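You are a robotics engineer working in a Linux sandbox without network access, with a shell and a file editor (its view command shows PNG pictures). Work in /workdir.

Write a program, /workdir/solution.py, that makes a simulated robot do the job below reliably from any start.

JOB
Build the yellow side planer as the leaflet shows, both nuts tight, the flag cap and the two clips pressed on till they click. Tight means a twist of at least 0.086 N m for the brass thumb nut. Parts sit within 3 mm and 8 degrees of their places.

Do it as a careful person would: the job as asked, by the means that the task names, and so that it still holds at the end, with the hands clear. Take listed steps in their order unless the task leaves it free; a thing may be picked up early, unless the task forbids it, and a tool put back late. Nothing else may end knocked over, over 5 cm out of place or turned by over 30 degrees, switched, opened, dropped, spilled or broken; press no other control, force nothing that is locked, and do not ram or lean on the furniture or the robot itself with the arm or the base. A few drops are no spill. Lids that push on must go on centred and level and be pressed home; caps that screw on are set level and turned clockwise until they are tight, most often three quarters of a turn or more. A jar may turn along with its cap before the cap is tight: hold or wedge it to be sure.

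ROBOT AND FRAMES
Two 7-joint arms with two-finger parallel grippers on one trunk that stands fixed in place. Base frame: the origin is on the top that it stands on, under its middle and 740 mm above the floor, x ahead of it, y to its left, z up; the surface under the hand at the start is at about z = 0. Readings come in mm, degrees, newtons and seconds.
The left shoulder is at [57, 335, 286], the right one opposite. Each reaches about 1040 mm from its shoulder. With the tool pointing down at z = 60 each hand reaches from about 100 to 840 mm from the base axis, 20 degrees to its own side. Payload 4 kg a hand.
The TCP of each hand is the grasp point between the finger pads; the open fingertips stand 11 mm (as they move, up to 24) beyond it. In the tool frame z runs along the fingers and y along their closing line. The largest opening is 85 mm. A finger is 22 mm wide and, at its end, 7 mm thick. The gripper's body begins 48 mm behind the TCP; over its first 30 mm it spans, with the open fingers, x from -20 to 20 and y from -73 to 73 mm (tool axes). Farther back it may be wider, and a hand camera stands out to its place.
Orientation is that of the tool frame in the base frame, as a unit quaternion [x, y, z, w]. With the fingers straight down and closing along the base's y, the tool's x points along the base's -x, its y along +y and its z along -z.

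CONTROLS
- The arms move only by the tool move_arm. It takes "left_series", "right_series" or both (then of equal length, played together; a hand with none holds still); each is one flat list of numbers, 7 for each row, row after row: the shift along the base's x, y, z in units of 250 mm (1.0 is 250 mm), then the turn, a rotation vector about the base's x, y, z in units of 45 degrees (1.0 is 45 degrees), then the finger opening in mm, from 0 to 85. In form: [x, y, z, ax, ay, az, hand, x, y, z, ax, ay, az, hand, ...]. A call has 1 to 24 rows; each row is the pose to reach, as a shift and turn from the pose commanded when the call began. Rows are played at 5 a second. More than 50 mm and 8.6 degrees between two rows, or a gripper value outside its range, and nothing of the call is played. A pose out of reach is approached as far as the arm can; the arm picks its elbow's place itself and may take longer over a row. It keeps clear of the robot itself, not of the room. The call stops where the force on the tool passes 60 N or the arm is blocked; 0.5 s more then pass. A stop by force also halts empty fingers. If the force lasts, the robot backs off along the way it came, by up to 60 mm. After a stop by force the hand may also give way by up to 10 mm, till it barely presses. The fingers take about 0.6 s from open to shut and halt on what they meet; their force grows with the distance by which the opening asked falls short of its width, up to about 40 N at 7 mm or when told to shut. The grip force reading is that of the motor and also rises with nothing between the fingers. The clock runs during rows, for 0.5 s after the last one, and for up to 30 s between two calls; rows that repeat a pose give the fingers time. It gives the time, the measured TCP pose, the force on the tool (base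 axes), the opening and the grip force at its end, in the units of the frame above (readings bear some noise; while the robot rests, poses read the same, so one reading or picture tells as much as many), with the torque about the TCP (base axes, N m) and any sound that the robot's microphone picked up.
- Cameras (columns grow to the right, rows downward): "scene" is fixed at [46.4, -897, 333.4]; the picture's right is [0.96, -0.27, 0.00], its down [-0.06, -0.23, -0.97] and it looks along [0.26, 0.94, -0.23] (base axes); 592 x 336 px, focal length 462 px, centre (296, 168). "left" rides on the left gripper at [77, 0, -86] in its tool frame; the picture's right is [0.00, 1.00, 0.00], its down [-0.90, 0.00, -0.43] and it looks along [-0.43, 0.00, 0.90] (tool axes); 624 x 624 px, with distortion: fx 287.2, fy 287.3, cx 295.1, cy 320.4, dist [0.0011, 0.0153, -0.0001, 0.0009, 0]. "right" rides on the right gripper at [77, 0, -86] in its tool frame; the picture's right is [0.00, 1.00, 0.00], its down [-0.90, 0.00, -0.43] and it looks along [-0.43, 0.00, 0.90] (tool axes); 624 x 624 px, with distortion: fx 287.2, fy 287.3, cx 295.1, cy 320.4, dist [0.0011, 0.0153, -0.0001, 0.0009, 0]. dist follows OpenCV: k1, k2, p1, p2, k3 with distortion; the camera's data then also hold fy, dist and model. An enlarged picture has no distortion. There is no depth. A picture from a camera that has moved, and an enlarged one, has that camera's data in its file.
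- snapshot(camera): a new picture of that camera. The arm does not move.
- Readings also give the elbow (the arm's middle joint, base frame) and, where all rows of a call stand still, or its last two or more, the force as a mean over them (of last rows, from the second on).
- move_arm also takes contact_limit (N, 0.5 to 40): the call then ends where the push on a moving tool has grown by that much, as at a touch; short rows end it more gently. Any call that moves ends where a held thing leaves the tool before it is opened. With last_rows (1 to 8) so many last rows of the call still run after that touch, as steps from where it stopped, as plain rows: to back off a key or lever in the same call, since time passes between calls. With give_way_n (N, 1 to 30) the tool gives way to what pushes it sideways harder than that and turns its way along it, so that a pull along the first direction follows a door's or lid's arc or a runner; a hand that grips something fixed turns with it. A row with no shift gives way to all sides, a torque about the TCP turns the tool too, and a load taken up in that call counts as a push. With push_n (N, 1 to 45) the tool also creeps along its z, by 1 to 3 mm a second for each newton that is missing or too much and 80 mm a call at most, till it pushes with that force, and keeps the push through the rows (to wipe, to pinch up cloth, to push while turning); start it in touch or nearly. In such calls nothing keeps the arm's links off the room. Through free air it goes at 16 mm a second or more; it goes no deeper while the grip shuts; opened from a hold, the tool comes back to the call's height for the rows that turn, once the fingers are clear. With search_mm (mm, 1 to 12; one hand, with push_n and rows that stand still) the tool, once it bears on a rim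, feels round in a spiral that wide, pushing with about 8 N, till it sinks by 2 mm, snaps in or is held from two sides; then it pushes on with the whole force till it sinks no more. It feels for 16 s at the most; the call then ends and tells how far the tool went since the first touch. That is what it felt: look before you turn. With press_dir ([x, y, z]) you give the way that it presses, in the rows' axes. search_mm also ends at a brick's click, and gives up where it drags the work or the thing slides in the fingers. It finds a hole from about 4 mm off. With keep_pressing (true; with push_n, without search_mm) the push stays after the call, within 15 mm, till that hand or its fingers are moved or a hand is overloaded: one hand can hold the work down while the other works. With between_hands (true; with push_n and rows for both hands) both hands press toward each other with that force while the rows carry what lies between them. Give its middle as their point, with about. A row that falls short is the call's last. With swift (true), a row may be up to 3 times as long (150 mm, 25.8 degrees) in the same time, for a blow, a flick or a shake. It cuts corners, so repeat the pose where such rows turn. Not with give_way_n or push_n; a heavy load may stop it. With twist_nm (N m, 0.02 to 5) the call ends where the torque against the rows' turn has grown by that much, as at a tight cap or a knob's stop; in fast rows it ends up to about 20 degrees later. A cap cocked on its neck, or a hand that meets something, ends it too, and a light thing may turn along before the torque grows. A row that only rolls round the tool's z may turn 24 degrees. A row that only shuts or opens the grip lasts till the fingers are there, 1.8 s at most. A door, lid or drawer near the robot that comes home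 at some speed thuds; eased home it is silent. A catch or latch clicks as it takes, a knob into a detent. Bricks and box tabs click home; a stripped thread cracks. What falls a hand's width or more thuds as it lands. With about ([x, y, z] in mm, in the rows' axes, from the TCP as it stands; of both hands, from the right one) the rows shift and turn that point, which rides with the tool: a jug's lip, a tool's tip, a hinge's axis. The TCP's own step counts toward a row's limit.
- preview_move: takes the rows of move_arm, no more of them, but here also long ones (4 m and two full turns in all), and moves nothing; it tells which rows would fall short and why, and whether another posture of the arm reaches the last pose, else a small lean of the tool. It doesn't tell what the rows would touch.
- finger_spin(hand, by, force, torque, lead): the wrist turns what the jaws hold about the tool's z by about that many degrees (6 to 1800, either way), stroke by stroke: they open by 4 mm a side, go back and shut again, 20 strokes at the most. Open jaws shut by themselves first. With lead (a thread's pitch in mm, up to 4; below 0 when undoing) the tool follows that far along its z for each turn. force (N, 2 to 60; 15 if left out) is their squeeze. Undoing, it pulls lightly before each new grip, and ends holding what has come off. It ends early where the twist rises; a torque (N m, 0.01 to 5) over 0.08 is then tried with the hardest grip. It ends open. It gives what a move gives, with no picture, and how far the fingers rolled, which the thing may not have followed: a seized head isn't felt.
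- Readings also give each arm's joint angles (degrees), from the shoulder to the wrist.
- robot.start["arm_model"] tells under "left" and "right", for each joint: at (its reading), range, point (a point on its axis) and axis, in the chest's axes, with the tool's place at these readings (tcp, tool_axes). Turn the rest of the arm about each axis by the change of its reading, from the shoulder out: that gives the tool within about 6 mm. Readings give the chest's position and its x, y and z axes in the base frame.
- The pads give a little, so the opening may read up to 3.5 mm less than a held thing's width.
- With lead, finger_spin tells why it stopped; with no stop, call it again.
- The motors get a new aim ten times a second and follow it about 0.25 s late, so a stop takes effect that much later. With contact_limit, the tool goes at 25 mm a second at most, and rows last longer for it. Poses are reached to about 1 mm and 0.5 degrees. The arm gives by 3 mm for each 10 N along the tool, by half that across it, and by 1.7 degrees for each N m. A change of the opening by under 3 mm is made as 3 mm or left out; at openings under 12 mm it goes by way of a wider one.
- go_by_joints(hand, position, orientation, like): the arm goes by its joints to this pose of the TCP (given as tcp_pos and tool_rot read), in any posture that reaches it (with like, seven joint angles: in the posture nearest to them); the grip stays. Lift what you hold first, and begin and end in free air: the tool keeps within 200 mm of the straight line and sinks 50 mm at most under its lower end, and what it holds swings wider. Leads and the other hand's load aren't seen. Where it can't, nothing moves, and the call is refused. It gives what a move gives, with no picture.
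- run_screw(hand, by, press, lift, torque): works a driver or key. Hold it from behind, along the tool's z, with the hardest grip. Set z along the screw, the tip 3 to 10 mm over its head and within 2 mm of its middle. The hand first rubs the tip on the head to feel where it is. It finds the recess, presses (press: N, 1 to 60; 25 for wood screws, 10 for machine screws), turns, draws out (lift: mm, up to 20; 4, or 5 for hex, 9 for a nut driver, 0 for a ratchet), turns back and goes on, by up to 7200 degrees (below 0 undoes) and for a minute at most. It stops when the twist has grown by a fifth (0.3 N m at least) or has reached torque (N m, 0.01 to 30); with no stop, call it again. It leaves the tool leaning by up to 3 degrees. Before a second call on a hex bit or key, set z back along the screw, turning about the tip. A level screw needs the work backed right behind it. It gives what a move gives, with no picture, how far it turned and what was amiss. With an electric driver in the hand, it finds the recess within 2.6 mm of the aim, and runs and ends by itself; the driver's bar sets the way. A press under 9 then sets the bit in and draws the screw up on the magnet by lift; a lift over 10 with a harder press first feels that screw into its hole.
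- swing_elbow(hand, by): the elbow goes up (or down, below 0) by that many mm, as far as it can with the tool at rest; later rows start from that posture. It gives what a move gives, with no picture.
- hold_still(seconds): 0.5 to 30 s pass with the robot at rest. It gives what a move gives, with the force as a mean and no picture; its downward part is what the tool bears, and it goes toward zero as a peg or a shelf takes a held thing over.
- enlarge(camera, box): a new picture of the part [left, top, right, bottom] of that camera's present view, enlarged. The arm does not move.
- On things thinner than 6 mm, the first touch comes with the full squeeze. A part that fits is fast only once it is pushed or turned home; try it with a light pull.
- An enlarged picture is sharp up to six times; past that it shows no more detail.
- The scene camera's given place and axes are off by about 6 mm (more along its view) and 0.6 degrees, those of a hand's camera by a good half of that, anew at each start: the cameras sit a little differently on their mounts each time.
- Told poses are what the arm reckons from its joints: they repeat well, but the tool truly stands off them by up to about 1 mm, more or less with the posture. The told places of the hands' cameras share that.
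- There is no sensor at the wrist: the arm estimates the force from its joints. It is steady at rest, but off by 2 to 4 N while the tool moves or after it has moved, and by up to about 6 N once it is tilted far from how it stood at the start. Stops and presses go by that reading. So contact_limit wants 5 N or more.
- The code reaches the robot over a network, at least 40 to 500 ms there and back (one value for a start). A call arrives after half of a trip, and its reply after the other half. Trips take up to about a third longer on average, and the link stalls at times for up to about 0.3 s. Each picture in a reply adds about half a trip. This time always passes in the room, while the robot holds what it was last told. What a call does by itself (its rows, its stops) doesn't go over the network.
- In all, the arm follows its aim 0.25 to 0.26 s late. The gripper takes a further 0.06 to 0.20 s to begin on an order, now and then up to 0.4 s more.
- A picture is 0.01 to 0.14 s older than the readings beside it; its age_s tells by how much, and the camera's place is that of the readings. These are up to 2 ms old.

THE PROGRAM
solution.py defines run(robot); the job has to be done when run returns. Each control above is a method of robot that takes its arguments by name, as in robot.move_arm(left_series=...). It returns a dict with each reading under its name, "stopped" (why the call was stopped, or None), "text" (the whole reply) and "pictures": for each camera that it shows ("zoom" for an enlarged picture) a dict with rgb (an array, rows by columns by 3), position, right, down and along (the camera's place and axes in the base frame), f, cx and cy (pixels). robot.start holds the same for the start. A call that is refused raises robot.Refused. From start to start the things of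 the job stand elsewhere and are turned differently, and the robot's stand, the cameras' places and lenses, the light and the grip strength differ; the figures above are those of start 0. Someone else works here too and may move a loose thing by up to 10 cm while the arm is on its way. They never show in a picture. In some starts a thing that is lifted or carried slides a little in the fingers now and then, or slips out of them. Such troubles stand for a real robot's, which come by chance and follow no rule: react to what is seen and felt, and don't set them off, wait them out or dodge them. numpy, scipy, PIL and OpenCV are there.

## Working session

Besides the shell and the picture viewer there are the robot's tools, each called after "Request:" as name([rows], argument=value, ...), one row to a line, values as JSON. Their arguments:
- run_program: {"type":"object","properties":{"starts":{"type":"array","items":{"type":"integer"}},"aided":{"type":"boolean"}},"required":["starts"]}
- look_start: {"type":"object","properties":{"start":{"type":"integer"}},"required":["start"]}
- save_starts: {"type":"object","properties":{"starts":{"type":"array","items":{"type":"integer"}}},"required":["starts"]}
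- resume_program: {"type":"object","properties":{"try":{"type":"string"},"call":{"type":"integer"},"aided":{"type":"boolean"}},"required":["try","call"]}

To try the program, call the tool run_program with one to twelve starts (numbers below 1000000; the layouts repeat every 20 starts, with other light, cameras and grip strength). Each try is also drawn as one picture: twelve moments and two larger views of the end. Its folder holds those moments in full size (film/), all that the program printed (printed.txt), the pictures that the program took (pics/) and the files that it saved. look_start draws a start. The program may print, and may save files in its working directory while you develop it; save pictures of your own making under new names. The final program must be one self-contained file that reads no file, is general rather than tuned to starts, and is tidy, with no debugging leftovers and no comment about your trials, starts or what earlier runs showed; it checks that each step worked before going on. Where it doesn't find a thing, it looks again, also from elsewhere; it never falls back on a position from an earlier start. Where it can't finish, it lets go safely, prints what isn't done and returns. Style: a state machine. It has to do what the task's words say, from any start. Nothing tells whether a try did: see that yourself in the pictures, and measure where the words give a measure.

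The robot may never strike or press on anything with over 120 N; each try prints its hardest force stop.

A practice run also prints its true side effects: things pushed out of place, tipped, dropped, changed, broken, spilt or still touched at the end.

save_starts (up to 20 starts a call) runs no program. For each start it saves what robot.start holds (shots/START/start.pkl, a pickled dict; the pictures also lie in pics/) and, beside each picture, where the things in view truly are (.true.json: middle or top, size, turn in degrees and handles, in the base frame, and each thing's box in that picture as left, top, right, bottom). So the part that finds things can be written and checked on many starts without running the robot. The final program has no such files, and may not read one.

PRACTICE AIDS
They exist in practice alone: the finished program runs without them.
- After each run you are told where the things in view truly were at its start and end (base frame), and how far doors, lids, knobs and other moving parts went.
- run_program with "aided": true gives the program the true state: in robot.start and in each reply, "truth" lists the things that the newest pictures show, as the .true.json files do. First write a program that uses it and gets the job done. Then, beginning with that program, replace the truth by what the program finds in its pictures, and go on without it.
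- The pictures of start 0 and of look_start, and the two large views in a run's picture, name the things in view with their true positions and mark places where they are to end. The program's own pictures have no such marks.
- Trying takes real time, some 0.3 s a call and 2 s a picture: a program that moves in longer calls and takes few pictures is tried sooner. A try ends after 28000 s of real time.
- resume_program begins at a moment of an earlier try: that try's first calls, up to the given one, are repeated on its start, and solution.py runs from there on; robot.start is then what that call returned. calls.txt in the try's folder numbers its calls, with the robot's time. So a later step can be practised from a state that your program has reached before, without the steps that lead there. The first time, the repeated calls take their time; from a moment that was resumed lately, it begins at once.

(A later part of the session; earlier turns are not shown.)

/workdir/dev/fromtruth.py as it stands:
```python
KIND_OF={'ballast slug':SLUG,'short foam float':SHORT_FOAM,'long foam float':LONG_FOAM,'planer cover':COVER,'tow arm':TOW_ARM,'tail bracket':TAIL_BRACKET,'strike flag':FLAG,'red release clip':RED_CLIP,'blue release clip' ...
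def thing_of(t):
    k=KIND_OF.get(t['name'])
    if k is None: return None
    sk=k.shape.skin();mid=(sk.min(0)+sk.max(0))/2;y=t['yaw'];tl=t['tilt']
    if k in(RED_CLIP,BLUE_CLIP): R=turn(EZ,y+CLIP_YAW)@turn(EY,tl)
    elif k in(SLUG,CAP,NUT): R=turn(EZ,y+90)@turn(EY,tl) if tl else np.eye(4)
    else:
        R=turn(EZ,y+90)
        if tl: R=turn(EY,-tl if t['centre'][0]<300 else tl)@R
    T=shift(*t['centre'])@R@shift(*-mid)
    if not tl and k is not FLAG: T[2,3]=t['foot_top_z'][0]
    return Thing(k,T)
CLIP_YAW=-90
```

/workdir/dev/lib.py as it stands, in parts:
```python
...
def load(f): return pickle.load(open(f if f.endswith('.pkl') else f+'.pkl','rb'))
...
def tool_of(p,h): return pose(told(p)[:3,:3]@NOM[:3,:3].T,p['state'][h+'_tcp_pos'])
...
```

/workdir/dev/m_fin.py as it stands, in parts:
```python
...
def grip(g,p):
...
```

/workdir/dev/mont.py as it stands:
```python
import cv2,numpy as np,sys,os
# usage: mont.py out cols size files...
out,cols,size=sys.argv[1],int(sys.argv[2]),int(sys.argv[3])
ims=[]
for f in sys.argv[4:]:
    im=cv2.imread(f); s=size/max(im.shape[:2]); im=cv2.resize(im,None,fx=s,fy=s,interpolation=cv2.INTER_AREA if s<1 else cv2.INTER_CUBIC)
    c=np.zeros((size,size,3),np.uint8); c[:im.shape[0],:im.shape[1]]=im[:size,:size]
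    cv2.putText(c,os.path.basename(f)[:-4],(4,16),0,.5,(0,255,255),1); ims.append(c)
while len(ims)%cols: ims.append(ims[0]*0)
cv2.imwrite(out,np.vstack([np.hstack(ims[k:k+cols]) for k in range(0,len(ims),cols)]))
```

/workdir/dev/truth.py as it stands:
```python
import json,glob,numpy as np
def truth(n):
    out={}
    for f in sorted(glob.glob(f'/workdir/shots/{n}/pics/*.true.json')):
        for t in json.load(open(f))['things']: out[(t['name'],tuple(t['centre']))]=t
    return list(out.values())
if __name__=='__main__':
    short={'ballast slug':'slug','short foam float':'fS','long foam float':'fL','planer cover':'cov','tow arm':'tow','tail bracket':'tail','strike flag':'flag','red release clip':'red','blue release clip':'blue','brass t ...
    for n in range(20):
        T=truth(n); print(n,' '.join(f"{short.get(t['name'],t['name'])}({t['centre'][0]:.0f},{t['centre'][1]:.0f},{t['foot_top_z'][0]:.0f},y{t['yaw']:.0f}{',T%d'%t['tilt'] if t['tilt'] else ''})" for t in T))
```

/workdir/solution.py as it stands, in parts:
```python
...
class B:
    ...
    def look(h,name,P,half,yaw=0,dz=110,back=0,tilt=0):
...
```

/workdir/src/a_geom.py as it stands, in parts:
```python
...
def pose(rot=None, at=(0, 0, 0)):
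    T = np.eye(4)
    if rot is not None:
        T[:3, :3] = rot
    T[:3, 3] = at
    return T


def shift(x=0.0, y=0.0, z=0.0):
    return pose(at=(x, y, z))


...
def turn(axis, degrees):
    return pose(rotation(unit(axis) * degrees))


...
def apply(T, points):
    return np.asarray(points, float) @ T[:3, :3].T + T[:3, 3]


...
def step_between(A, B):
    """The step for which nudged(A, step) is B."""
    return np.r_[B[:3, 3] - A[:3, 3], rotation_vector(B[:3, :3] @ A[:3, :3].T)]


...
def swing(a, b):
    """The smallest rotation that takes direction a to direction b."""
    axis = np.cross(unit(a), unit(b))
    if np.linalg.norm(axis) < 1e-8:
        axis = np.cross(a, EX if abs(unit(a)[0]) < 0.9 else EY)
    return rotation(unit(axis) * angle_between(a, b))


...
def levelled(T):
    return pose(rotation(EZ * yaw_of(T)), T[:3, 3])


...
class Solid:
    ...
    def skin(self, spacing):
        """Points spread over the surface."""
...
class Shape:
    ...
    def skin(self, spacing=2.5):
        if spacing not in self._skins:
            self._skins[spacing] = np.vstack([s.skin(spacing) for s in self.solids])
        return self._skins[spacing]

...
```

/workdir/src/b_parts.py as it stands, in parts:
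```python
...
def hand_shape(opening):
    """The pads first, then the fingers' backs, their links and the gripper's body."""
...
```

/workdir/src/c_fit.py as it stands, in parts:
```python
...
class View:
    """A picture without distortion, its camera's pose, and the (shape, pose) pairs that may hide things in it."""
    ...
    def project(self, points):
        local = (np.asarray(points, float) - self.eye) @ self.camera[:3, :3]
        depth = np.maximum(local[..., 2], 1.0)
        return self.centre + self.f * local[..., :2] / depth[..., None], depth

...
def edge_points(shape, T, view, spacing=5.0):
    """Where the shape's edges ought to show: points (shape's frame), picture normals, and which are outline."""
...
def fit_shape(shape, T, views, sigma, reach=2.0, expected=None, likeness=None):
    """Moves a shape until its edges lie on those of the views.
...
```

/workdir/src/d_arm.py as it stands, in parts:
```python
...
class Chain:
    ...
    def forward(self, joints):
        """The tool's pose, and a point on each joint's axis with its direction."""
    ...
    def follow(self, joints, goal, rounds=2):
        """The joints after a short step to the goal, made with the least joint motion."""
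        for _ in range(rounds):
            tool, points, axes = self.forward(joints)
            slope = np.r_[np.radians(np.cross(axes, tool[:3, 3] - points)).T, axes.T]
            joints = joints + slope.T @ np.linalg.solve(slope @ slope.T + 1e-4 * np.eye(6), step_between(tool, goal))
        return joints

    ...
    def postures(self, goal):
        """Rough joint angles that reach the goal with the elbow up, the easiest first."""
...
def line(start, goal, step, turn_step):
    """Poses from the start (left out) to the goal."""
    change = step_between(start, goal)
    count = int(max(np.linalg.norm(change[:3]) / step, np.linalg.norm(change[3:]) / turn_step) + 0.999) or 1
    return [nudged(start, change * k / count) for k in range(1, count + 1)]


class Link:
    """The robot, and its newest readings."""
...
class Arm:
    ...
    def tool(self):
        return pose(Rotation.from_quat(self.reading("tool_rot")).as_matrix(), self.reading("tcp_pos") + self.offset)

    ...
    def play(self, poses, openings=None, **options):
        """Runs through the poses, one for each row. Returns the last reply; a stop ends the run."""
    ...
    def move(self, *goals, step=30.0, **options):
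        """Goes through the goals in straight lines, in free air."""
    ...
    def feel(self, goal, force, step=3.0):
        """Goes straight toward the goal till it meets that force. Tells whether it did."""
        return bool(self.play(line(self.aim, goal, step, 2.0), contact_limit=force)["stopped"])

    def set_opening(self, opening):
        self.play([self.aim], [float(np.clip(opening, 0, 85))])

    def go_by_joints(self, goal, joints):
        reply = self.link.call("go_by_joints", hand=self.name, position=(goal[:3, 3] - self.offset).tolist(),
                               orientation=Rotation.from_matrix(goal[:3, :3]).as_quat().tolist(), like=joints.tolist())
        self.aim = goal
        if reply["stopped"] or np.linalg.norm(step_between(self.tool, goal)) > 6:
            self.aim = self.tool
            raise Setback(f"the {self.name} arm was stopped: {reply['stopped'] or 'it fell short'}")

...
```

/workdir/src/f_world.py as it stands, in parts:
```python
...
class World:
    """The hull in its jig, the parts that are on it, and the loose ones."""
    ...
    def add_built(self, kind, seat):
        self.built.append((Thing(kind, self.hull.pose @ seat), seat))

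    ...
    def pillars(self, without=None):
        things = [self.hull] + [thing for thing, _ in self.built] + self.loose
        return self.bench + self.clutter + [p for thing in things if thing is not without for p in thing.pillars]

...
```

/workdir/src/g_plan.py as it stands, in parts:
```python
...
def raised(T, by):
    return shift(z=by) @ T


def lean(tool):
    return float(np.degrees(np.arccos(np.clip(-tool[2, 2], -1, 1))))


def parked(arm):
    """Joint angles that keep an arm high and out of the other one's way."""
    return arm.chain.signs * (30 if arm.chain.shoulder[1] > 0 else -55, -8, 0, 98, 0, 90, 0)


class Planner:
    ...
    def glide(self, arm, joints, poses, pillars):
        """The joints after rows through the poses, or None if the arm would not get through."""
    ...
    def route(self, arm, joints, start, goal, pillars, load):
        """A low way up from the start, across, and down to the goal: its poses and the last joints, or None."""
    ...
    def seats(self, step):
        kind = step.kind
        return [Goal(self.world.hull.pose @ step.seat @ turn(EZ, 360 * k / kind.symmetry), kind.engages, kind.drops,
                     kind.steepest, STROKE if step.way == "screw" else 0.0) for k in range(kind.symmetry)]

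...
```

```bash
cd /workdir && export OMP_NUM_THREADS=1
cat > dev/t_cal.py <<'E'
from lib import *
def shifted(v,mount): v.camera=v.tool@mount;return v
for h,tag in(('right','calR'),('left','calL')):
  for k in range(7):
    p=load(f'runs/004_start0/{tag}{k}');tool=tool_of(p,h);mount=NOM;g=round(p['state'][h+'_grip_width'],1)
    v=View(p,tool@mount,[(hand_shape(g),tool)],tool);H=shift(330,-40,18)
    for it in range(3):
        f=fit_shape(hand_shape(g),np.eye(4),[View(p,mount)],[8,8,8,.01,.01,.5],6 if it==0 else 1);mount=inv(f.pose)@mount
        r=fit_shape(HULL.shape,H,[shifted(v,mount)],[8,8,8,1,1,1],5 if it==0 else 1.5);H=r.pose
        if it<2: mount=pose(tool[:3,:3].T@swing(H[:3,2],EZ)@v.camera[:3,:3],mount[:3,3])
    print(h,k,step_between(NOM,mount),step_between(shift(330,-40,18),H),round(f.support,2),round(r.support,2))
E
python3 dev/t_cal.py
```

```text
right 0 [ 6.62  0.11 -6.74  0.22  0.07  0.19] [ 0.15  0.38  1.87 -0.01  0.    0.03] 0.99 0.99
right 1 [ 6.75 -0.23 -6.66  0.14 -0.02  0.07] [ 0.32  0.4   1.8  -0.   -0.    0.08] 0.91 0.99
right 2 [ 6.65  0.39 -6.82  0.34  0.08  0.21] [ 0.4   0.63  1.7   0.   -0.01 -0.05] 0.98 0.99
right 3 [ 6.59  0.24 -6.78  0.31  0.1   0.16] [ 0.08  0.53  1.9   0.   -0.    0.  ] 0.98 0.99
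right 4 [ 6.79  1.04 -6.6   0.56 -0.05  0.39] [ 0.71  0.55  1.76  0.    0.1  -0.34] 0.97 0.98
right 5 [ 6.85 -0.46 -6.52  0.07 -0.09  0.02] [-0.13  0.33  1.83  0.02 -0.    0.2 ] 0.98 0.98
right 6 [ 6.82 -0.11 -6.54  0.16 -0.07  0.12] [ 0.61  0.32  1.52 -0.01  0.    0.04] 1.0 1.0
left 0 [-1.85 -0.31  0.45 -0.32 -0.05 -0.08] [-0.9  -0.22  1.24  0.01 -0.   -0.25] 0.98 0.99
left 1 [-1.85 -0.5   0.3  -0.36 -0.01 -0.13] [-1.04  0.42  0.92  0.01  0.01 -0.21] 0.95 0.99
left 2 [-2.11  0.58  0.03 -0.09  0.13  0.25] [-0.74  0.58  1.33 -0.   -0.   -0.56] 0.96 0.99
left 3 [-1.99 -0.62  0.27 -0.4   0.06 -0.17] [-0.98  0.42  0.79 -0.01 -0.   -0.13] 1.0 0.99
left 4 [-1.89  1.12  0.38  0.2  -0.01  0.31] [ 0.42  0.26  0.8  -0.    0.04 -0.76] 0.95 0.98
left 5 [-1.77  0.27  0.46 -0.13 -0.1   0.09] [-1.19 -0.36  1.15 -0.03 -0.   -0.5 ] 0.98 0.98
left 6 [-1.47 -0.54  0.81 -0.39 -0.32 -0.15] [ 0.09 -0.01  0.95  0.03  0.   -0.17] 0.99 0.99
```

```bash
cd /workdir && cat > dev/debug.py <<'E'


# ======== dev only
import pickle, time, traceback
np.set_printoptions(precision=1, suppress=True, linewidth=200)
DBG = dict(n=0, pic=0, fit=0, on=True)
_call = Link.call
STD = ('left_', 'right_', 'chest', 'time', 'left joints', 'right joints')
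def _logged(self, control, **kw):
    DBG['n'] += 1; t0 = time.time()
    r = _call(self, control, **kw)
    h = kw.get('hand') or kw.get('camera') or ('left' if 'left_series' in kw else 'right')
    if 'left_tcp_pos' in r:
        opt = {k: v for k, v in kw.items() if k not in ('left_series', 'right_series', 'hand', 'position', 'orientation', 'like')}
        extra = [l for l in r['text'].split('\n') if l and not l.startswith(STD)]
        rows = len(kw.get(h + '_series', [])) // 7
        print(f"  #{DBG['n']} t{r['time']:.0f} {control[:6]}{rows or ''} {h[0]} {opt or ''} p{np.array(r[h+'_tcp_pos'])} F{np.array(r[h+'_ft_force'])} M{r[h+'_moment']} w{r[h+'_grip_width']} g{r[h+'_finger_force']}",
              (f"dq{np.array(r[h+'_joint angles'])-kw['like']}" if 'like' in kw else ''), ' | '.join(extra))
    return r
Link.call = _logged
_look = Arm.look
def _look2(self, *a, **k):
    v = _look(self, *a, **k); DBG['pic'] += 1; v.tag = DBG['n']
    cv2.imwrite(f'v{v.tag:04d}.png', v.rgb[..., ::-1])
    pickle.dump(dict(f=v.f, cx=v.centre[0], cy=v.centre[1], camera=v.camera, tool=v.tool, width=self.width, arm=self.name, joints=self.joints), open(f'v{v.tag:04d}.pk', 'wb'))
    return v
Arm.look = _look2
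def overlay(view, items, name):
    im = (255 * (view.rgb[..., ::-1] / 255.) ** .6).astype(np.uint8)
    for sh, T in items:
        P, n, o = edge_points(sh, T, view); u = view.project(apply(T, P))[0]
        for a, oo in zip(u, o): cv2.circle(im, tuple(np.round(a * 8).astype(int)), 8, (0, 0, 255) if oo else (255, 0, 0), -1, cv2.LINE_AA, 3)
    cv2.putText(im, name, (4, 18), 0, .6, (255, 255, 255), 2)
    cv2.imwrite(f'o{view.tag:04d}_{name.split()[0]}.jpg', im)
E
cat > dev/build.py <<'E'
import sys,glob
s=''.join(open(f).read() for f in sorted(glob.glob('/workdir/src/*.py')))
for f in sys.argv[1:]: s+='\n'+open(f'/workdir/dev/{f}.py').read()
open('/workdir/solution.py','w').write(s); compile(s,'s','exec'); print(s.count('\n'),'lines')
E
cat > dev/exp1.py <<'E'
DOWN=turn(EY,180)
def calibrate(arm,H):
    T=shift(H[0,3],H[1,3],150)@DOWN
    arm.go_by_joints(T,arm.chain.follow(arm.chain.postures(T)[0][1],T,4))
    v=arm.look(np.vstack([apply(H,HULL.shape.skin()),apply(T,pad(85,1).corners),apply(T,pad(85,-1).corners)]),10)
    hand=hand_shape(round(arm.width,1));pic=dict(rgb=v.rgb,f=v.f,cx=v.centre[0],cy=v.centre[1]);mount=arm.mount
    for it in range(3):
        f=fit_shape(hand,np.eye(4),[View(pic,mount)],[8,8,8,.01,.01,.5],6 if it==0 else 1);mount=inv(f.pose)@mount
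        v.camera=v.tool@mount
        r=fit_shape(HULL.shape,H,[v],[8,8,8,1,1,1],5 if it==0 else 1.5);H=r.pose
        if it<2: mount=pose(v.tool[:3,:3].T@swing(H[:3,2],EZ)@v.camera[:3,:3],mount[:3,3])
    arm.mount=mount;print('cal',arm.name,step_between(arm.NOMINAL_MOUNT,mount),H[:3,3],f.support,r.support)
    return levelled(H)
def park(arm):
    if np.abs(arm.joints-parked(arm)).max()<10: return
    if arm.tool[2,3]<200: arm.move(raised(arm.aim,200-arm.tool[2,3]),step=45)
    arm.go_by_joints(arm.chain.forward(parked(arm))[0],parked(arm))
def screens(w,v,without=None):
    v.screens+= [(t.kind.shape,t.pose) for t in [t for t,_ in w.built]+w.loose if t is not without and t.kind is not COVER]
    return v
def refit(w,arm,held=None):
    cov=[(t,s) for t,s in w.built if t.kind is COVER]
    t,s=cov[0] if cov else (w.hull,np.eye(4))
    v=screens(w,arm.look(apply(t.pose,t.kind.shape.skin())))
    if held: v.screens.append((held[0].shape,v.tool@held[1]))
    r=fit_shape(t.kind.shape,t.pose,[v],[2,2,1.5,.3,.3,.7],2.5);overlay(v,[(t.kind.shape,r.pose)],'base')
    print('   base',step_between(t.pose,r.pose),round(r.support,2),r.count)
    return r.pose@inv(s)
def pick(w,P,plan):
    arm,t,g=plan.arm,plan.thing,plan.grip
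    park([a for a in P.arms if a is not arm][0])
    over=raised(t.pose@g.tool,LOOK_HEIGHT);hi=raised(over,max(0,190-over[2,3]))
    if arm.tool[2,3]<180: arm.move(raised(arm.aim,190-arm.tool[2,3]),step=45)
    arm.go_by_joints(hi,P.glide(arm,plan.joints,line(over,hi,20,5),[]) if hi[2,3]>over[2,3]+1 else plan.joints)
    arm.opening=plan.opening
    arm.move(raised(t.pose@g.tool,55))
    v=screens(w,arm.look(apply(t.pose,t.kind.shape.skin()),8),t)
    r=fit_shape(t.kind.shape,t.pose,[v],[2,2,.3,.3,.3,2 if t.kind.symmetry<9 else .01],2.5);overlay(v,[(t.kind.shape,r.pose)],'pre')
    print('   pre',t.kind.name,step_between(t.pose,r.pose),round(r.support,2),r.count)
    T=r.pose@g.tool
    arm.move(raised(T,15))
    if arm.feel(T,10): print('   TOUCHED on the way down')
    tool=arm.tool
    arm.set_opening(max(0,g.width-t.kind.squeeze))
    held=inv(arm.tool)@r.pose;want=inv(g.tool);held[1,3]+=(apply(want,t.kind.shape.skin())[:,1].mean()-apply(held,t.kind.shape.skin())[:,1].mean())
    w.loose.remove(t);print('   held vs plan',step_between(want,held))
    return held
def inhand(w,arm,kind,held,tag='hand'):
    v=arm.look(apply(arm.tool@held,kind.shape.skin()),5);tool=v.tool
    v2=View(dict(rgb=v.rgb,f=v.f,cx=v.centre[0],cy=v.centre[1]),arm.mount,[(v.screens[0][0],np.eye(4))]);v2.tag=v.tag
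    r=fit_shape(kind.shape,held,[v2],[.6,.4,.6,.7,1.5,.7 if kind.symmetry<9 else .05],1.5);overlay(v2,[(kind.shape,r.pose)],tag)
    free=fit_shape(kind.shape,r.pose,[v2],[5,5,5,5,5,5 if kind.symmetry<9 else .05],.5)
    print('   inhand',step_between(held,r.pose),round(r.support,2),r.count,'free',step_between(held,free.pose))
    return r.pose
def carry(w,P,plan,held):
    arm=plan.arm;kind=plan.thing.kind
    hover=raised(plan.goal.pose@inv(held),plan.goal.engages+15)
    way=P.route(arm,arm.joints,arm.aim,hover,w.pillars(),apply(held,kind.shape.skin(6.)))
    arm.play(way[0]);print('   posture',arm.joints,'predicted',way[1])
def verify(w,arm,kind,T):
    v=screens(w,arm.look(apply(T,kind.shape.skin()),12))
    r=fit_shape(kind.shape,T,[v],[1,1,3,2,2,2 if kind.symmetry<9 else .05],2.5);overlay(v,[(kind.shape,r.pose)],'seated')
    print('   seated',step_between(T,r.pose),round(r.support,2),r.count)
def setup(robot):
    link=Link(robot);arms=[Arm(link,h) for h in('left','right')]
    tr=robot.start['truth'];tr=tr['things'] if isinstance(tr,dict) else tr
    th=[x for x in map(thing_of,[t for t in tr if 'yaw' in t]) if x]
    H=[t for t in th if t.kind is HULL][0].pose
    park(arms[0]);Hr=calibrate(arms[1],H);park(arms[1]);Hl=calibrate(arms[0],H)
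    W=Hr.copy();W[2,3]=BOARD_TOP
    for a,h in zip(arms,(Hl,Hr)): a.offset=W[:3,3]-h[:3,3];a.aim=shift(*a.offset)@a.aim
    w=World(W);w.loose=[t for t in th if t.kind is not HULL]
    return w,arms,Planner(w,arms)
def place(w,P,st,plan,held,force=10):
    arm=plan.arm;kind=st.kind
    carry(w,P,plan,held)
    held=inhand(w,arm,kind,held)
    H=refit(w,arm,(kind,held))
    seat=H@inv(w.hull.pose)@plan.goal.pose
    T=seat@inv(held)
    arm.move(raised(T,kind.engages+3),step=8);print('   err above',step_between(raised(T,kind.engages+3),arm.tool))
    hit=arm.feel(raised(T,plan.early-(2 if not plan.early else 0)),force);print('   down',hit,step_between(T,arm.tool))
    return T,seat,held
def release(w,P,st,plan,seat):
    arm=plan.arm
    arm.set_opening(plan.grip.width+8);arm.move(raised(arm.aim,45),step=15);verify(w,arm,st.kind,seat)
    w.add_built(st.kind,inv(w.hull.pose)@plan.goal.pose)
def choose(w,P,st):
    c=[p for p in(P.plan(t,P.seats(st)) for t in w.loose if t.kind is st.kind) if p]
    if not c: print('NO PLAN',st.kind.name);return None
    p=min(c,key=lambda p:p.cost);print('==',st.kind.name,p.arm.name,round(p.cost,1),'lean',round(lean(p.thing.pose@p.grip.tool)),'early',p.early,'open',p.opening);return p
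def run(robot):
    w,arms,P=setup(robot)
    for st in STEPS[:9]:
        plan=choose(w,P,st)
        if not plan: continue
        held=pick(w,P,plan);T,seat,held=place(w,P,st,plan,held);release(w,P,st,plan,seat)
    pickle.dump(dict(hull=w.hull.pose,mounts=[a.mount for a in arms],offsets=[a.offset for a in arms],built=[(t.kind.name,s) for t,s in w.built],loose=[(t.kind.name,t.pose) for t in w.loose]),open('state.pk','wb'))
    for a in arms: park(a)
E
python3 dev/build.py debug fromtruth exp1
```

```text
1309 lines
```

Request:
run_program(starts=[0], aided=true)

```text
start 0: the program ran to its end; ended at 282 s after 139 calls; force stops 0; side effects: none; picture: runs/005_start0/film.png
truly, at the start (base frame, mm): ballast slug middle [190.0, 150.0, 9.0], turned -174.0 degrees; ballast slug middle [196.0, 221.0, 9.0], turned 10.0 degrees; ballast slug middle [282.0, 214.0, 27.0], turned 62.0 degrees; short foam float middle [335.0, 300.0, 27.0], turned -90.0 degrees; long foam float middle [335.0, 180.0, 27.0], turned -90.0 degrees; planer cover middle [448.0, 211.0, 33.0], turned 89.0 degrees; tow arm middle [472.0, -8.0, 48.0], turned -37.0 degrees; tail bracket middle [494.0, -303.0, 34.0], turned 35.0 degrees; strike flag middle [377.0, -294.0, 31.0], turned -180.0 degrees; red release clip middle [214.0, -39.0, 25.0], turned 115.0 degrees; blue release clip middle [284.0, -398.0, 25.0], turned 159.0 degrees; brass thumb nut middle [413.0, -118.0, 25.0], turned -86.0 degrees; brass thumb nut middle [212.0, -125.0, 25.0], turned 117.0 degrees; flag cap middle [152.0, -14.0, 6.0], turned 167.0 degrees; planer hull middle [330.0, -40.0, 39.0], turned -90.0 degrees; planer leaflet middle [638.0, -43.0, 133.0], turned -90.0 degrees
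truly, at the end (base frame, mm): ballast slug middle [298.0, -130.0, 31.0], turned -175.0 degrees; ballast slug middle [298.0, -79.0, 31.0], turned 60.0 degrees; short foam float middle [344.0, 25.0, 31.0], turned -91.0 degrees; long foam float middle [343.0, -78.0, 31.0], turned -90.0 degrees; planer cover middle [331.0, -40.0, 57.0], turned -90.0 degrees; tow arm middle [343.0, 11.0, 80.0], turned -89.0 degrees; tail bracket middle [333.0, -129.0, 80.0], turned -93.0 degrees; strike flag middle [377.0, -294.0, 31.0], turned -180.0 degrees; red release clip middle [214.0, -39.0, 25.0], turned 115.0 degrees; blue release clip middle [284.0, -398.0, 25.0], turned 159.0 degrees; brass thumb nut middle [413.0, -118.0, 25.0], turned -86.0 degrees; brass thumb nut middle [212.0, -125.0, 25.0], turned 117.0 degrees; flag cap middle [152.0, -14.0, 6.0], turned 167.0 degrees; blue fishing t-shirt middle [405.0, -559.0, 35.0], its own corners (two of the hem, then the upper outer ends) [[410.0, -478.0, 2.0], [428.0, -554.0, 1.0], [307.0, -575.0, 1.0], [478.0, -498.0, 3.0]], the middle of its top edge [353.0, -651.0, 2.0], 17% lying open
2 -1.2 -1.6 -0.3] 0.86 267
== tail bracket right 0.4 lean 0 early 0.0 open 24.0
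  #120 t241 move_a2 l  p[342.7  28.7 201.7] F[-0.3  0.9  0. ] M[-0.23, -0.19, 0.2] w19.5 g0.0  
  #121 t245 go_by_ l  p[281.  457.4 394. ] F[-0.8 -0.5 -0.9] M[0.11, -0.15, 0.02] w19.5 g0.1 dq[ 4.2 -0.2  3.9  0.   0.3  0.2 -0.2] 
  #122 t248 go_by_ r  p[ 478.8 -313.6  191.1] F[-1.5 -0.5 -0.7] M[-0.02, -0.22, -0.06] w23.6 g0.1 dq[ 0.3  0.1  0.2 -0.3  0.2  0.4 -0.1] 
  #123 t250 move_a3 r  p[ 479.  -313.6  105. ] F[-0.4  0.   0.3] M[-0.1, -0.03, -0.04] w23.6 g0.0  
   pre tail bracket [ 0.1  0.1 -0.   0.  -0.  -0.5] 0.94 285
  #125 t252 move_a2 r  p[ 478.7 -313.4   65.2] F[-0.2  0.4 -1.1] M[-0.03, -0.16, -0.09] w23.6 g0.0  
  #126 t253 move_a5 r {'contact_limit': 10} p[ 478.8 -313.1   50. ] F[-0.6  1.4 -0.4] M[-0.3, 0.06, 0.0] w23.6 g0.1  
  #127 t254 move_a1 r  p[ 478.7 -313.1   49.9] F[-0.7  1.5 -0.3] M[-0.3, 0.07, 0.01] w12.1 g39.4  
   held vs plan [ 0.1  0.  -0.3  0.   0.3  0. ]
  #128 t260 move_a24 r  p[ 423.3 -206.5  106.9] F[-0.3 -0.6  0. ] M[0.04, -0.1, -0.21] w12.1 g39.9  
  #129 t266 move_a24 r  p[ 342.8 -111.5  106.7] F[ 0.1  1.1 -1.1] M[-0.1, 0.0, -0.15] w12.1 g40.0  
  #130 t267 move_a1 r  p[ 342.9 -111.7  106.6] F[ 0.   1.  -1.1] M[-0.09, -0.01, -0.15] w12.1 g40.3  
   posture [  63.4   26.4   34.8  120.8  -23.8   39.2 -102.5] predicted [  62.6   26.5   34.   120.8  -23.8   39.  -102.5]
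   inhand [ 0.1  0.2 -0.  -0.1 -0.1  0.2] 0.99 226 free [ 0.1  0.2 -0.1 -0.1 -0.   0.2]
   base [-2.9 -0.1  0.1 -0.  -0.  -0.6] 0.6 134
  #133 t269 move_a2 r  p[ 341.2 -112.    99.4] F[ 0.  -0.7 10.1] M[-0.32, -0.07, 0.19] w12.1 g40.2  
   err above [ 1.4 -0.1  4.4 -0.2 -0.4 -0.1]
  #134 t270 move_a7 r {'contact_limit': 10} p[ 340.  -112.1   97.8] F[-0.1  0.8 -0.1] M[-0.21, 0.03, -0.15] w12.1 g39.4  stopped in row 3 (right hand): the force on the tool changed by as much as was asked; the commanded pose now lies on the row's line, as far along as the tool got
   down True [ 0.2 -0.2 21.8  0.1 -0.  -0.1]
  #135 t272 move_a1 r  p[ 340.1 -112.    98.1] F[-0.1  0.9  0. ] M[-0.22, 0.04, -0.15] w19.5 g0.1  
  #136 t273 move_a3 r  p[ 340.1 -112.3  143. ] F[-0.7  0.2 -1.6] M[-0.09, -0.19, -0.19] w19.5 g0.1  
   seated [-0.8  0.2  0.5  0.1  0.2  1.2] 0.59 260
  #138 t275 move_a2 r  p[ 339.9 -111.8  202.1] F[-1.2  0.8 -1. ] M[-0.16, -0.09, -0.01] w19.5 g0.1  
  #139 t282 go_by_ r  p[ 208.3 -538.6  394.8] F[-1.1  0.6 -1.4] M[-0.04, -0.02, 0.04] w19.5 g0.1 dq[-0.5  0.  -0.5 -0.4  0.   0.3 -0.1]
```

```bash
cd /workdir; head -112 runs/005_start0/printed.txt | sed 's/ M\[[^]]*\]//; s/the commanded pose now.*//' | awk 'NR<32 || !/go_by|move_a[0-9]* [lr]  /' | cut -c1-190; ls runs/005_start0/*.jpg | xargs -n1 basename | tr '\n' ' '; python3 dev/mont.py v/m.png 7 290 runs/005_start0/o*.jpg
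```

```text
  #1 t9 go_by_ l  p[282.4 456.8 392.8] F[-0.7 -1.3 -0.2] w85.2 g0.0 dq[ 0.   0.1  0.1 -0.1 -0.1  0.1  0.4] 
  #2 t12 go_by_ r  p[330.  -39.7 149.3] F[-0.9  1.4  0.9] w85.2 g0.0 dq[-0.6  0.3 -0.6 -0.2  0.1  0.2 -0.2] 
cal right [ 6.7  0.1 -6.8  0.2  0.1  0.2] [330.3 -39.9  19.7] 0.9875261469013157 0.9881205480274579
  #4 t14 move_a2 r  p[329.9 -39.7 201.4] F[-0.3  0.4 -0.6] w85.2 g0.0  
  #5 t22 go_by_ r  p[ 207.8 -538.8  393.3] F[ 0.   2.5 -1.2] w85.2 g0.1 dq[ 0.  -0.1  0.3  0.  -0.2  0.   0.4] 
  #6 t29 go_by_ l  p[329.7 -40.  149.6] F[-0.4 -1.2 -0.1] w85.2 g0.1 dq[-0.5  0.2 -1.1 -0.1  0.9  0.2 -1.3] 
cal left [-1.9  0.2  0.4 -0.2 -0.   0.1] [329.2 -39.6  18.7] 0.9803372615685951 0.9894874412509498
== slug right 0.2 lean 0 early 0.0 open 27.0
  #8 t32 move_a2 l  p[329.8 -39.5 201.3] F[ 0.3 -0.9 -1. ] w85.2 g0.1  
  #9 t40 go_by_ l  p[281.1 457.  393.5] F[-0.3 -1.  -1.4] w85.2 g0.0 dq[ 0.9 -0.2  1.   0.1  0.   0.1  0. ] 
  #10 t46 go_by_ r  p[189.8 149.7 191.5] F[ 0.3  0.5 -0.6] w85.2 g0.0 dq[-0.2 -0.2 -0.2 -0.   0.1  0.  -0.4] 
  #11 t48 move_a4 r  p[189.7 149.8  92. ] F[-0.6  1.5  0.1] w27.3 g0.1  
   pre slug [ 0.9  0.9 -0.  -0.  -0.   0. ] 0.8 130
  #13 t50 move_a2 r  p[190.7 150.4  51.1] F[0.3 1.8 0. ] w27.3 g0.0  
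  #14 t52 move_a5 r {'contact_limit': 10} p[190.9 150.7  36.1] F[-0.5  2.1 -0.3] w27.3 g0.0  
  #15 t53 move_a1 r  p[190.9 150.8  36.5] F[-0.5  2.2  0. ] w14.9 g40.0  
   held vs plan [ 0.1  0.  -0.4 -0.   0.1  0.1]
  #16 t56 move_a15 r  p[ 298.6 -130.3   83.6] F[-0.6  0.5 -0.4] w14.9 g39.4  
   posture [ 37.9  23.5  -2.3 129.1   2.1  27.6 -26.9] predicted [ 37.6  23.8  -2.5 129.1   2.   27.3 -26.6]
   inhand [-0.1  0.1 -0.1 -0.1 -0.4  0. ] 0.83 113 free [-1.6 -0.   1.   0.2 -2.8 -0. ]
   base [-0.3  0.   0.6  0.   0.   0. ] 0.97 393
  #19 t59 move_a2 r  p[ 299.1 -130.6   71.6] F[-0.8  0.4 -1.3] w14.9 g39.7  
   err above [-0.  -0.7 -0.4  0.2  0.1 -0.1]
  #20 t60 move_a5 r {'contact_limit': 10} p[ 298.9 -129.4   58.6] F[-0.9  1.5  4.7] w14.9 g39.9  
   down False [-0.2  0.5 -0.4  0.2  0.1 -0.1]
  #21 t62 move_a1 r  p[ 298.8 -129.5   58.5] F[-0.5  1.3  0.6] w23.6 g0.0  
  #22 t63 move_a3 r  p[ 298.6 -129.9  102. ] F[-0.6  2.   0. ] w23.6 g0.1  
   seated [-0.   0.4  0.8 -0.4  0.3  0. ] 0.85 138
== slug left 0.3 lean 10 early 0.0 open 27.0
  #24 t66 move_a3 r  p[ 298.9 -129.8  202.1] F[-0.2  0.4  0.8] w23.6 g0.1  
  #25 t71 go_by_ r  p[ 208. -539.  395.] F[ 0.5  0.3 -1. ] w23.6 g0.0 dq[ 1.  -0.1  1.  -0.3  0.   0.3  0.2] 
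   pre slug [ 0.3  0.1 -0.   0.1  0.  -0. ] 0.88 144
  #30 t79 move_a5 l {'contact_limit': 10} p[284.3 212.6  53. ] F[-1.8  0.2 -1.9] w27.3 g0.0  
   held vs plan [ 0.3 -0.   0.4  0.   0.1 -0.1]
   posture [ 54.3  43.2  -3.6  87.9  -2.8  57.9 -25.4] predicted [ 53.9  43.3  -4.3  87.7  -2.   58.1 -26. ]
   inhand [-0.   0.1  0.1  0.  -0.5 -0. ] 0.76 125 free [-1.9  0.1  1.8  0.1 -3.2 -0. ]
   base [-0.4  0.  -0.4  0.   0.1 -0.9] 0.95 510
   err above [-0.3  0.6 -0.6 -0.   0.  -0.2]
  #36 t89 move_a5 l {'contact_limit': 10} p[300.1 -80.6  57.6] F[-1.2  0.   1.9] w14.9 g39.5  
   down False [-0.   0.1  0.   0.   0.1 -0.1]
   seated [0.4 0.2 1.3 0.4 0.8 0. ] 0.79 150
== slug right 0.9 lean 0 early 0.0 open 27.0
   pre slug [-0.4  0.5  0.  -0.   0.  -0. ] 0.87 130
  #46 t111 move_a5 r {'contact_limit': 10} p[195.4 222.   37. ] F[-0.3  1.1  0.3] w27.6 g0.1  
   held vs plan [-0.  -0.  -0.1  0.1  0.3 -0.2]
   posture [ 50.6  29.3  -1.  116.5   1.1  34.  127.4] predicted [ 50.6  29.4  -1.1 116.6   1.1  33.7 127.4]
   inhand [ 0.1  0.1  0.2  0.  -1.1  0. ] 0.84 118 free [-1.2  0.1  1.3  0.3 -2.8 -0. ]
   base [-0.4  0.1  0.4 -0.   0.  -0.5] 0.99 321
   err above [-0.1  0.6 -0.4  0.1 -0.   0. ]
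  #52 t121 move_a5 r {'contact_limit': 10} p[299.8 -29.5  59. ] F[-2.  -0.2  4.5] w14.9 g39.7  
   down False [ 0.1  0.2 -0.3  0.1 -0.   0. ]
   seated [-0.3  0.   1.1 -0.1 -0.6  0. ] 0.86 137
NO PLAN slug
== long foam float left 0.9 lean 0 early 4.0 open 61.0
   pre long foam float [ 0.1  0.2 -0.5 -0.1 -0.  -0.4] 0.98 304
  #62 t142 move_a5 l {'contact_limit': 10} p[333.3 180.8  49.9] F[-0.5  0.  -0.9] w61.1 g0.1  
   held vs plan [ 0.4 -0.   0.   0.   0.3 -0.1]
   posture [54.2 40.2 -1.5 94.1  1.4 45.9 33.9] predicted [53.2 40.4 -3.1 93.9  2.9 46.  32.5]
   inhand [-0.2  0.   0.1  0.4 -0.5  0.9] 0.7 254 free [-0.3 -0.1  0.2  0.7 -0.7  0.9]
   base [-0.1  0.4 -0.3 -0.   0.  -1. ] 0.99 170
   err above [ 0.1  0.2  0.1 -0.1  0.2  0. ]
  #68 t152 move_a3 l {'contact_limit': 10} p[341.6 -76.5  57.7] F[0.  0.6 0.2] w43.1 g2.5  
   down False [-0.1  0.   4.1 -0.1  0.2  0. ]
   seated [-0.1  0.4  0.3 -0.1 -0.1  0.4] 0.97 286
== short foam float left 0.3 lean 0 early 0.0 open 61.0
   pre short foam float [-0.2 -0.1 -0.4 -0.1  0.  -0.4] 0.99 333
  #77 t164 move_a5 l {'contact_limit': 10} p[333.9 300.1  50.5] F[-1.4  0.1  0.1] w61.1 g0.0  
   held vs plan [-0.1 -0.   0.5  0.1 -0.  -0. ]
   posture [ 44.5  32.9  -3.5 110.3   3.3  37.   39.8] predicted [ 44.7  32.9  -3.  110.3   2.7  36.9  40.6]
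   inhand [ 0.1 -0.2 -0.2 -0.1 -0.1  0.1] 0.82 256 free [-0.9 -1.   1.   0.6 -2.5  0.6]
   base [-0.6  0.5  0.2  0.  -0.  -1.1] 0.98 165
   err above [ 0.1  0.5 -0.7  0.2  0.1 -0. ]
  #83 t174 move_a5 l {'contact_limit': 10} p[342.8  25.6  52.9] F[-1.8 -0.7  1.3] w46.5 g2.0  stopped in row 5 (left hand): the held thing left the tool; the commanded pose is now the measur
   down True [ 0.3 -0.1 -1.4  0.1  0.1 -0. ]
   seated [-0.   0.4  0.5 -0.3 -0.1  0. ] 0.84 299
o0012_pre.jpg o0017_hand.jpg o0018_base.jpg o0023_seated.jpg o0028_pre.jpg o0033_hand.jpg o0034_base.jpg o0039_seated.jpg o0044_pre.jpg o0049_hand.jpg o0050_base.jpg o0055_seated.jpg o0060_pre.jpg o0065_hand.jpg o0066_base.jpg o0071_seated.jpg o0075_pre.jpg o0080_hand.jpg o0081_base.jpg o0086_seated.jpg o0090_pre.jpg o0098_hand.jpg o0099_base.jpg o0104_seated.jpg o0108_pre.jpg o0113_hand.jpg o0114_base.jpg o0119_seated.jpg o0124_pre.jpg o0131_hand.jpg o0132_base.jpg o0137_seated.jpg 
```

View /workdir/v/m.png

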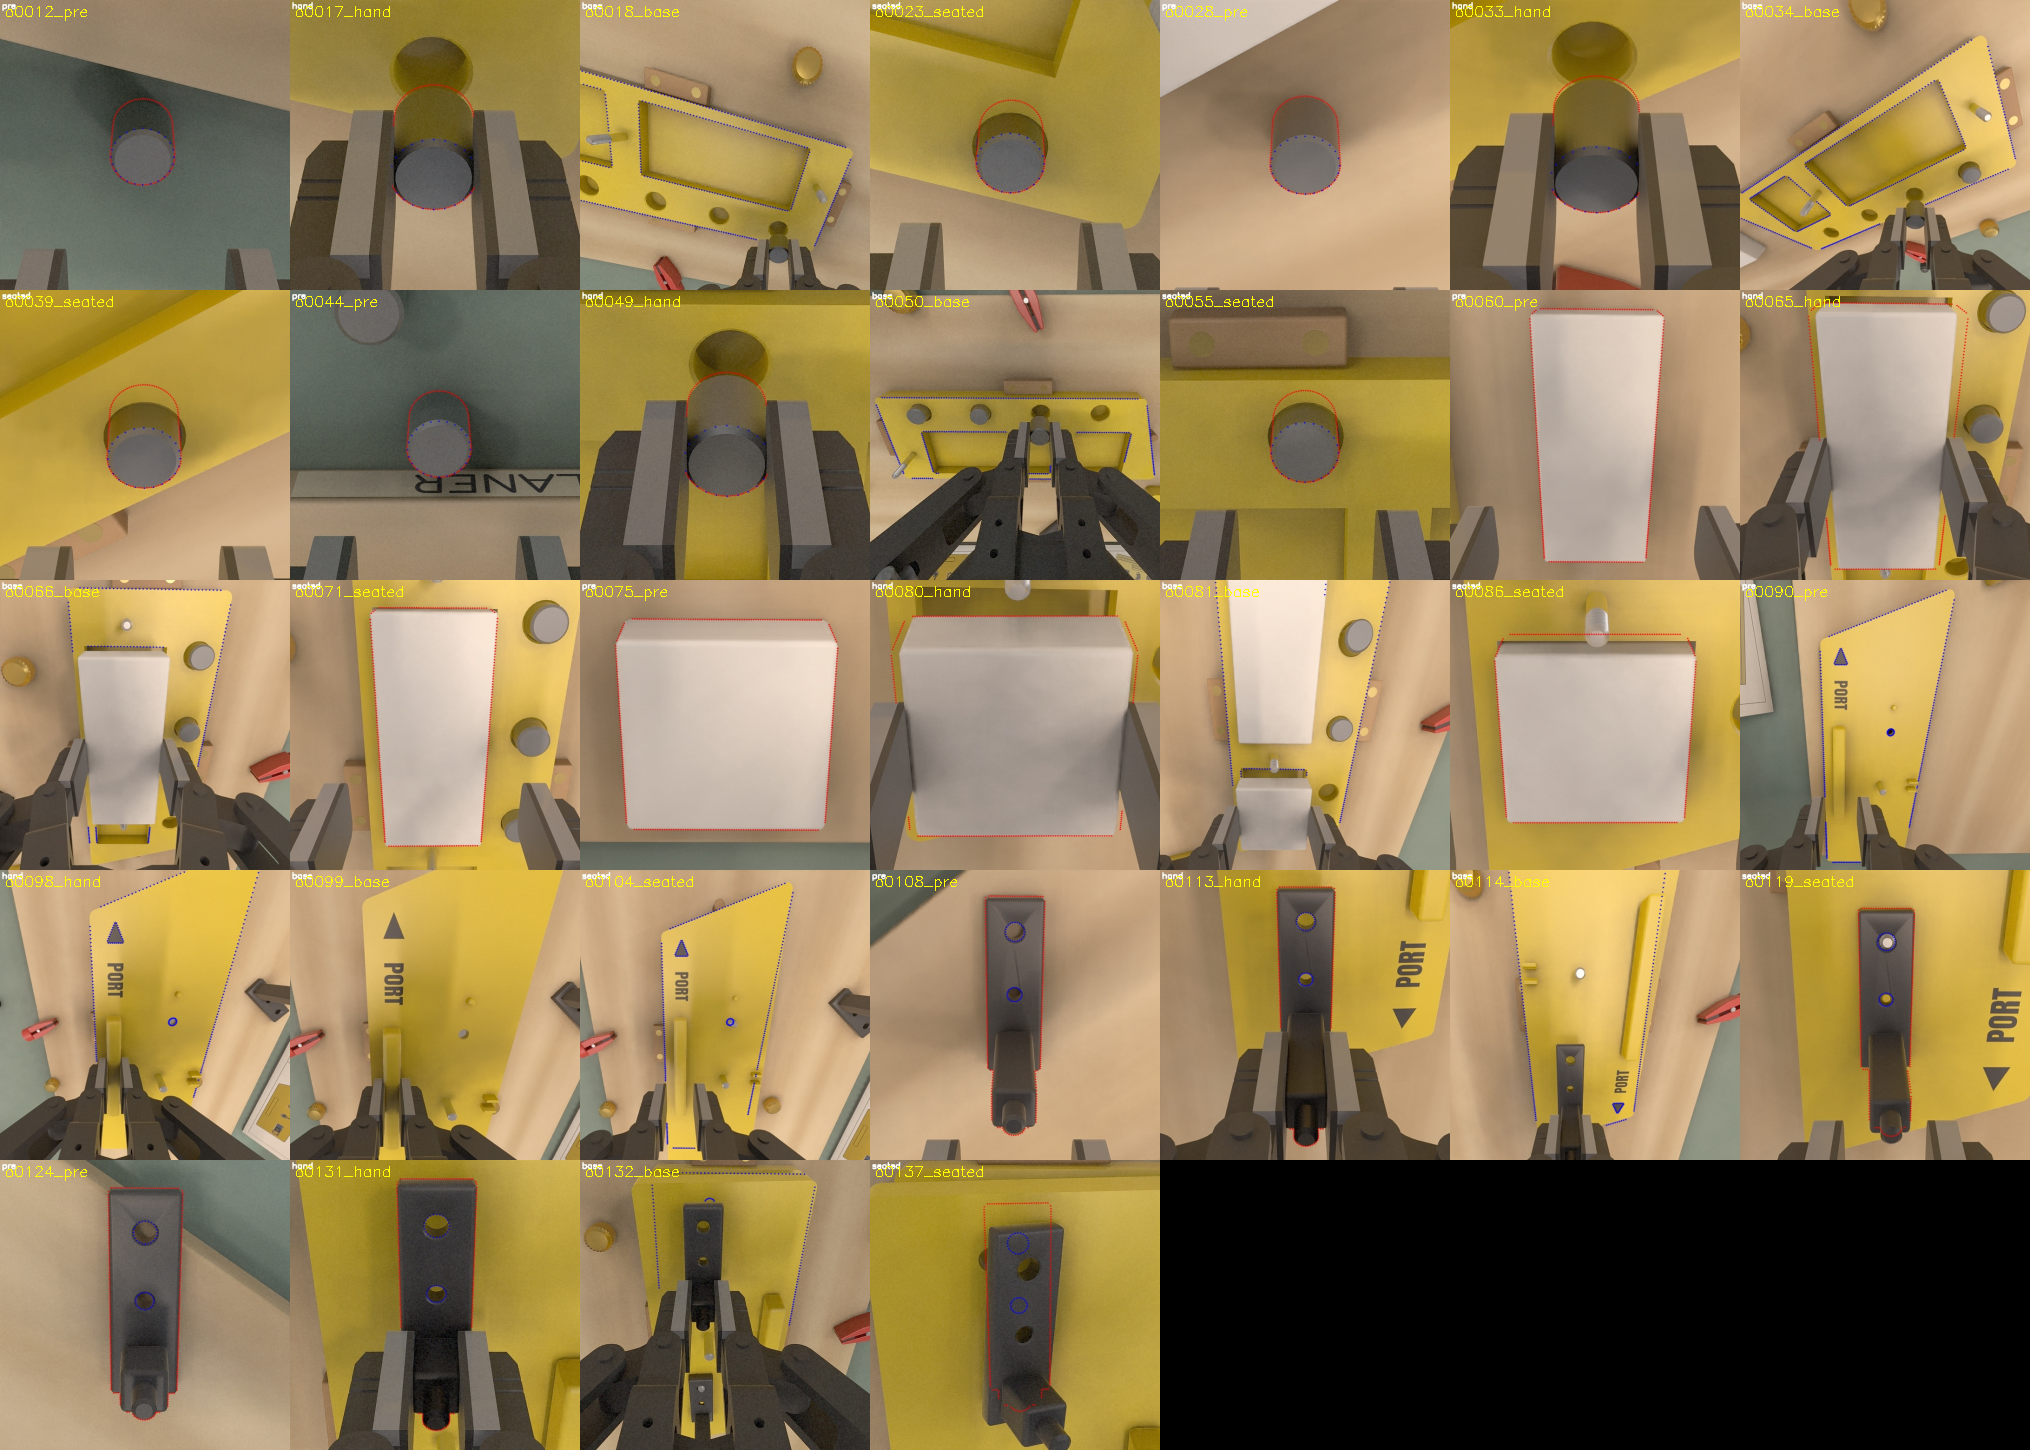

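```bash
cd /workdir && grep -n -A22 '== cover' runs/005_start0/printed.txt | sed 's/the commanded pose now.*//' | cut -c1-230; grep -A9 '== long foam' runs/005_start0/printed.txt | tail -4| cut -c1-200;  grep -A13 '== short foam' runs/005_start0/printed.txt | tail -8| cut -c1-200; python3 dev/mont.py v/m.png 3 624 runs/005_start0/v00{17,23,33}.png
```

```text
113:== cover left 0.8 lean 0 early 0.0 open 22.0
114-  #87 t179 move_a3 l  p[342.9  25.8 190.2] F[-1.2  0.8  0.4] M[-0.15, -0.2, 0.07] w57.7 g0.1  
115-  #88 t182 go_by_ l  p[476.8 219.2 190.5] F[-0.9  0.1 -1.1] M[-0.13, -0.11, 0.21] w57.7 g0.0 dq[-1.9  0.  -2.6  0.   1.3  0.2 -1.3] 
116-  #89 t183 move_a3 l  p[476.6 218.5 112.4] F[ 0.1  0.5 -0.3] M[-0.09, -0.01, 0.04] w21.7 g0.1  
117-   pre cover [ 0.  -0.  -0.5  0.2 -0.3 -0.4] 0.91 289
118-  #91 t185 move_a2 l  p[477.  218.5  72.6] F[-0.3  0.9 -0.2] M[-0.2, 0.05, 0.09] w21.7 g0.1  
119-  #92 t186 move_a5 l {'contact_limit': 10} p[477.  218.6  57.4] F[-2.2  0.   0.3] M[-0.11, -0.15, 0.01] w21.7 g0.1  
120-  #93 t188 move_a1 l  p[477.  218.6  57.5] F[-2.3 -0.3  1.7] M[0.18, -0.09, 0.11] w9.9 g39.6  
121-   held vs plan [ 0.1 -0.   0.1  0.3 -0.2 -0.1]
122-  #94 t193 move_a24 l  p[442.3 133.6 134.5] F[-0.9 -0.7 -1.2] M[0.03, -0.22, 0.07] w9.9 g39.9  
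123-  #95 t199 move_a24 l  p[381.6  38.1 135.1] F[ 0.2  0.4 -1.7] M[-0.14, 0.13, 0.11] w9.9 g40.0  
124-  #96 t204 move_a24 l  p[299.1 -48.2 134.2] F[-1.8  0.2 -1.1] M[-0.09, -0.28, 0.09] w9.9 g39.4  
125-  #97 t206 move_a1 l  p[298.9 -47.2 113.9] F[-0.7 -0.4 -2. ] M[-0.04, -0.12, 0.19] w9.9 g39.4  
126-   posture [  86.5   37.4   44.2  103.5  -31.9   52.7 -117.9] predicted [  86.6   37.4   44.2  103.4  -31.8   52.4 -118.1]
127-   inhand [-0.3  0.6  0.2  0.1 -0.2  0.5] 0.96 193 free [-0.2  0.9  0.8 -0.1  0.1  0.3]
128-   base [0. 0. 0. 0. 0. 0.] 0.0 0
129-  #100 t208 move_a2 l  p[298.6 -47.9 103. ] F[-1.   0.1 -1. ] M[-0.11, -0.16, 0.18] w9.9 g39.8  
130-   err above [ 0.2  0.   0.  -0.2 -0.  -0.1]
131-  #101 t210 move_a12 l {'contact_limit': 10} p[298.4 -47.3  80.8] F[-1.5  1.3  1.9] M[-0.42, -0.15, -0.01] w9.9 g39.2  stopped in row 11 (left hand): the force on the tool changed by as much as was asked; 
132-   down True [-0.   0.6  9.8 -0.8 -0.4 -0.1]
133-  #102 t212 move_a1 l  p[298.4 -47.7  79.9] F[-0.8  0.1  1.2] M[0.02, -0.13, 0.08] w18.3 g0.1  
134-  #103 t213 move_a3 l  p[298.3 -47.9 125. ] F[-1.3 -0.5 -1.2] M[-0.03, -0.09, 0.07] w18.3 g0.2  
135-   seated [ 0.2 -1.   0.   0.1 -0.7 -0.1] 0.63 273
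  #61 t141 move_a2 l  p[333.8 179.9  64.6] F[ 0.4  0.4 -0.6] M[-0.24, 0.03, 0.09] w61.1 g0.0  
  #62 t142 move_a5 l {'contact_limit': 10} p[333.3 180.8  49.9] F[-0.5  0.  -0.9] M[-0.15, -0.13, 0.11] w61.1 g0.1  
  #63 t144 move_a1 l  p[333.4 180.8  50.4] F[-0.6  0.1  0. ] M[-0.14, -0.13, 0.11] w43.1 g2.1  
   held vs plan [ 0.4 -0.   0.   0.   0.3 -0.1]
  #77 t164 move_a5 l {'contact_limit': 10} p[333.9 300.1  50.5] F[-1.4  0.1  0.1] M[-0.03, -0.25, 0.25] w61.1 g0.0  
  #78 t165 move_a1 l  p[333.9 300.1  50.9] F[-1.5  0.1  0.7] M[-0.04, -0.28, 0.25] w46.5 g1.7  
   held vs plan [-0.1 -0.   0.5  0.1 -0.  -0. ]
  #79 t170 move_a20 l  p[342.3  25.8  79. ] F[-1.4 -0.8 -0.2] M[0.01, -0.19, 0.08] w46.5 g1.0  
   posture [ 44.5  32.9  -3.5 110.3   3.3  37.   39.8] predicted [ 44.7  32.9  -3.  110.3   2.7  36.9  40.6]
   inhand [ 0.1 -0.2 -0.2 -0.1 -0.1  0.1] 0.82 256 free [-0.9 -1.   1.   0.6 -2.5  0.6]
   base [-0.6  0.5  0.2  0.  -0.  -1.1] 0.98 165
  #82 t172 move_a2 l  p[342.6  26.2  66.6] F[-1.6  0.6  0.2] M[-0.12, -0.19, 0.14] w46.5 g0.8  
```

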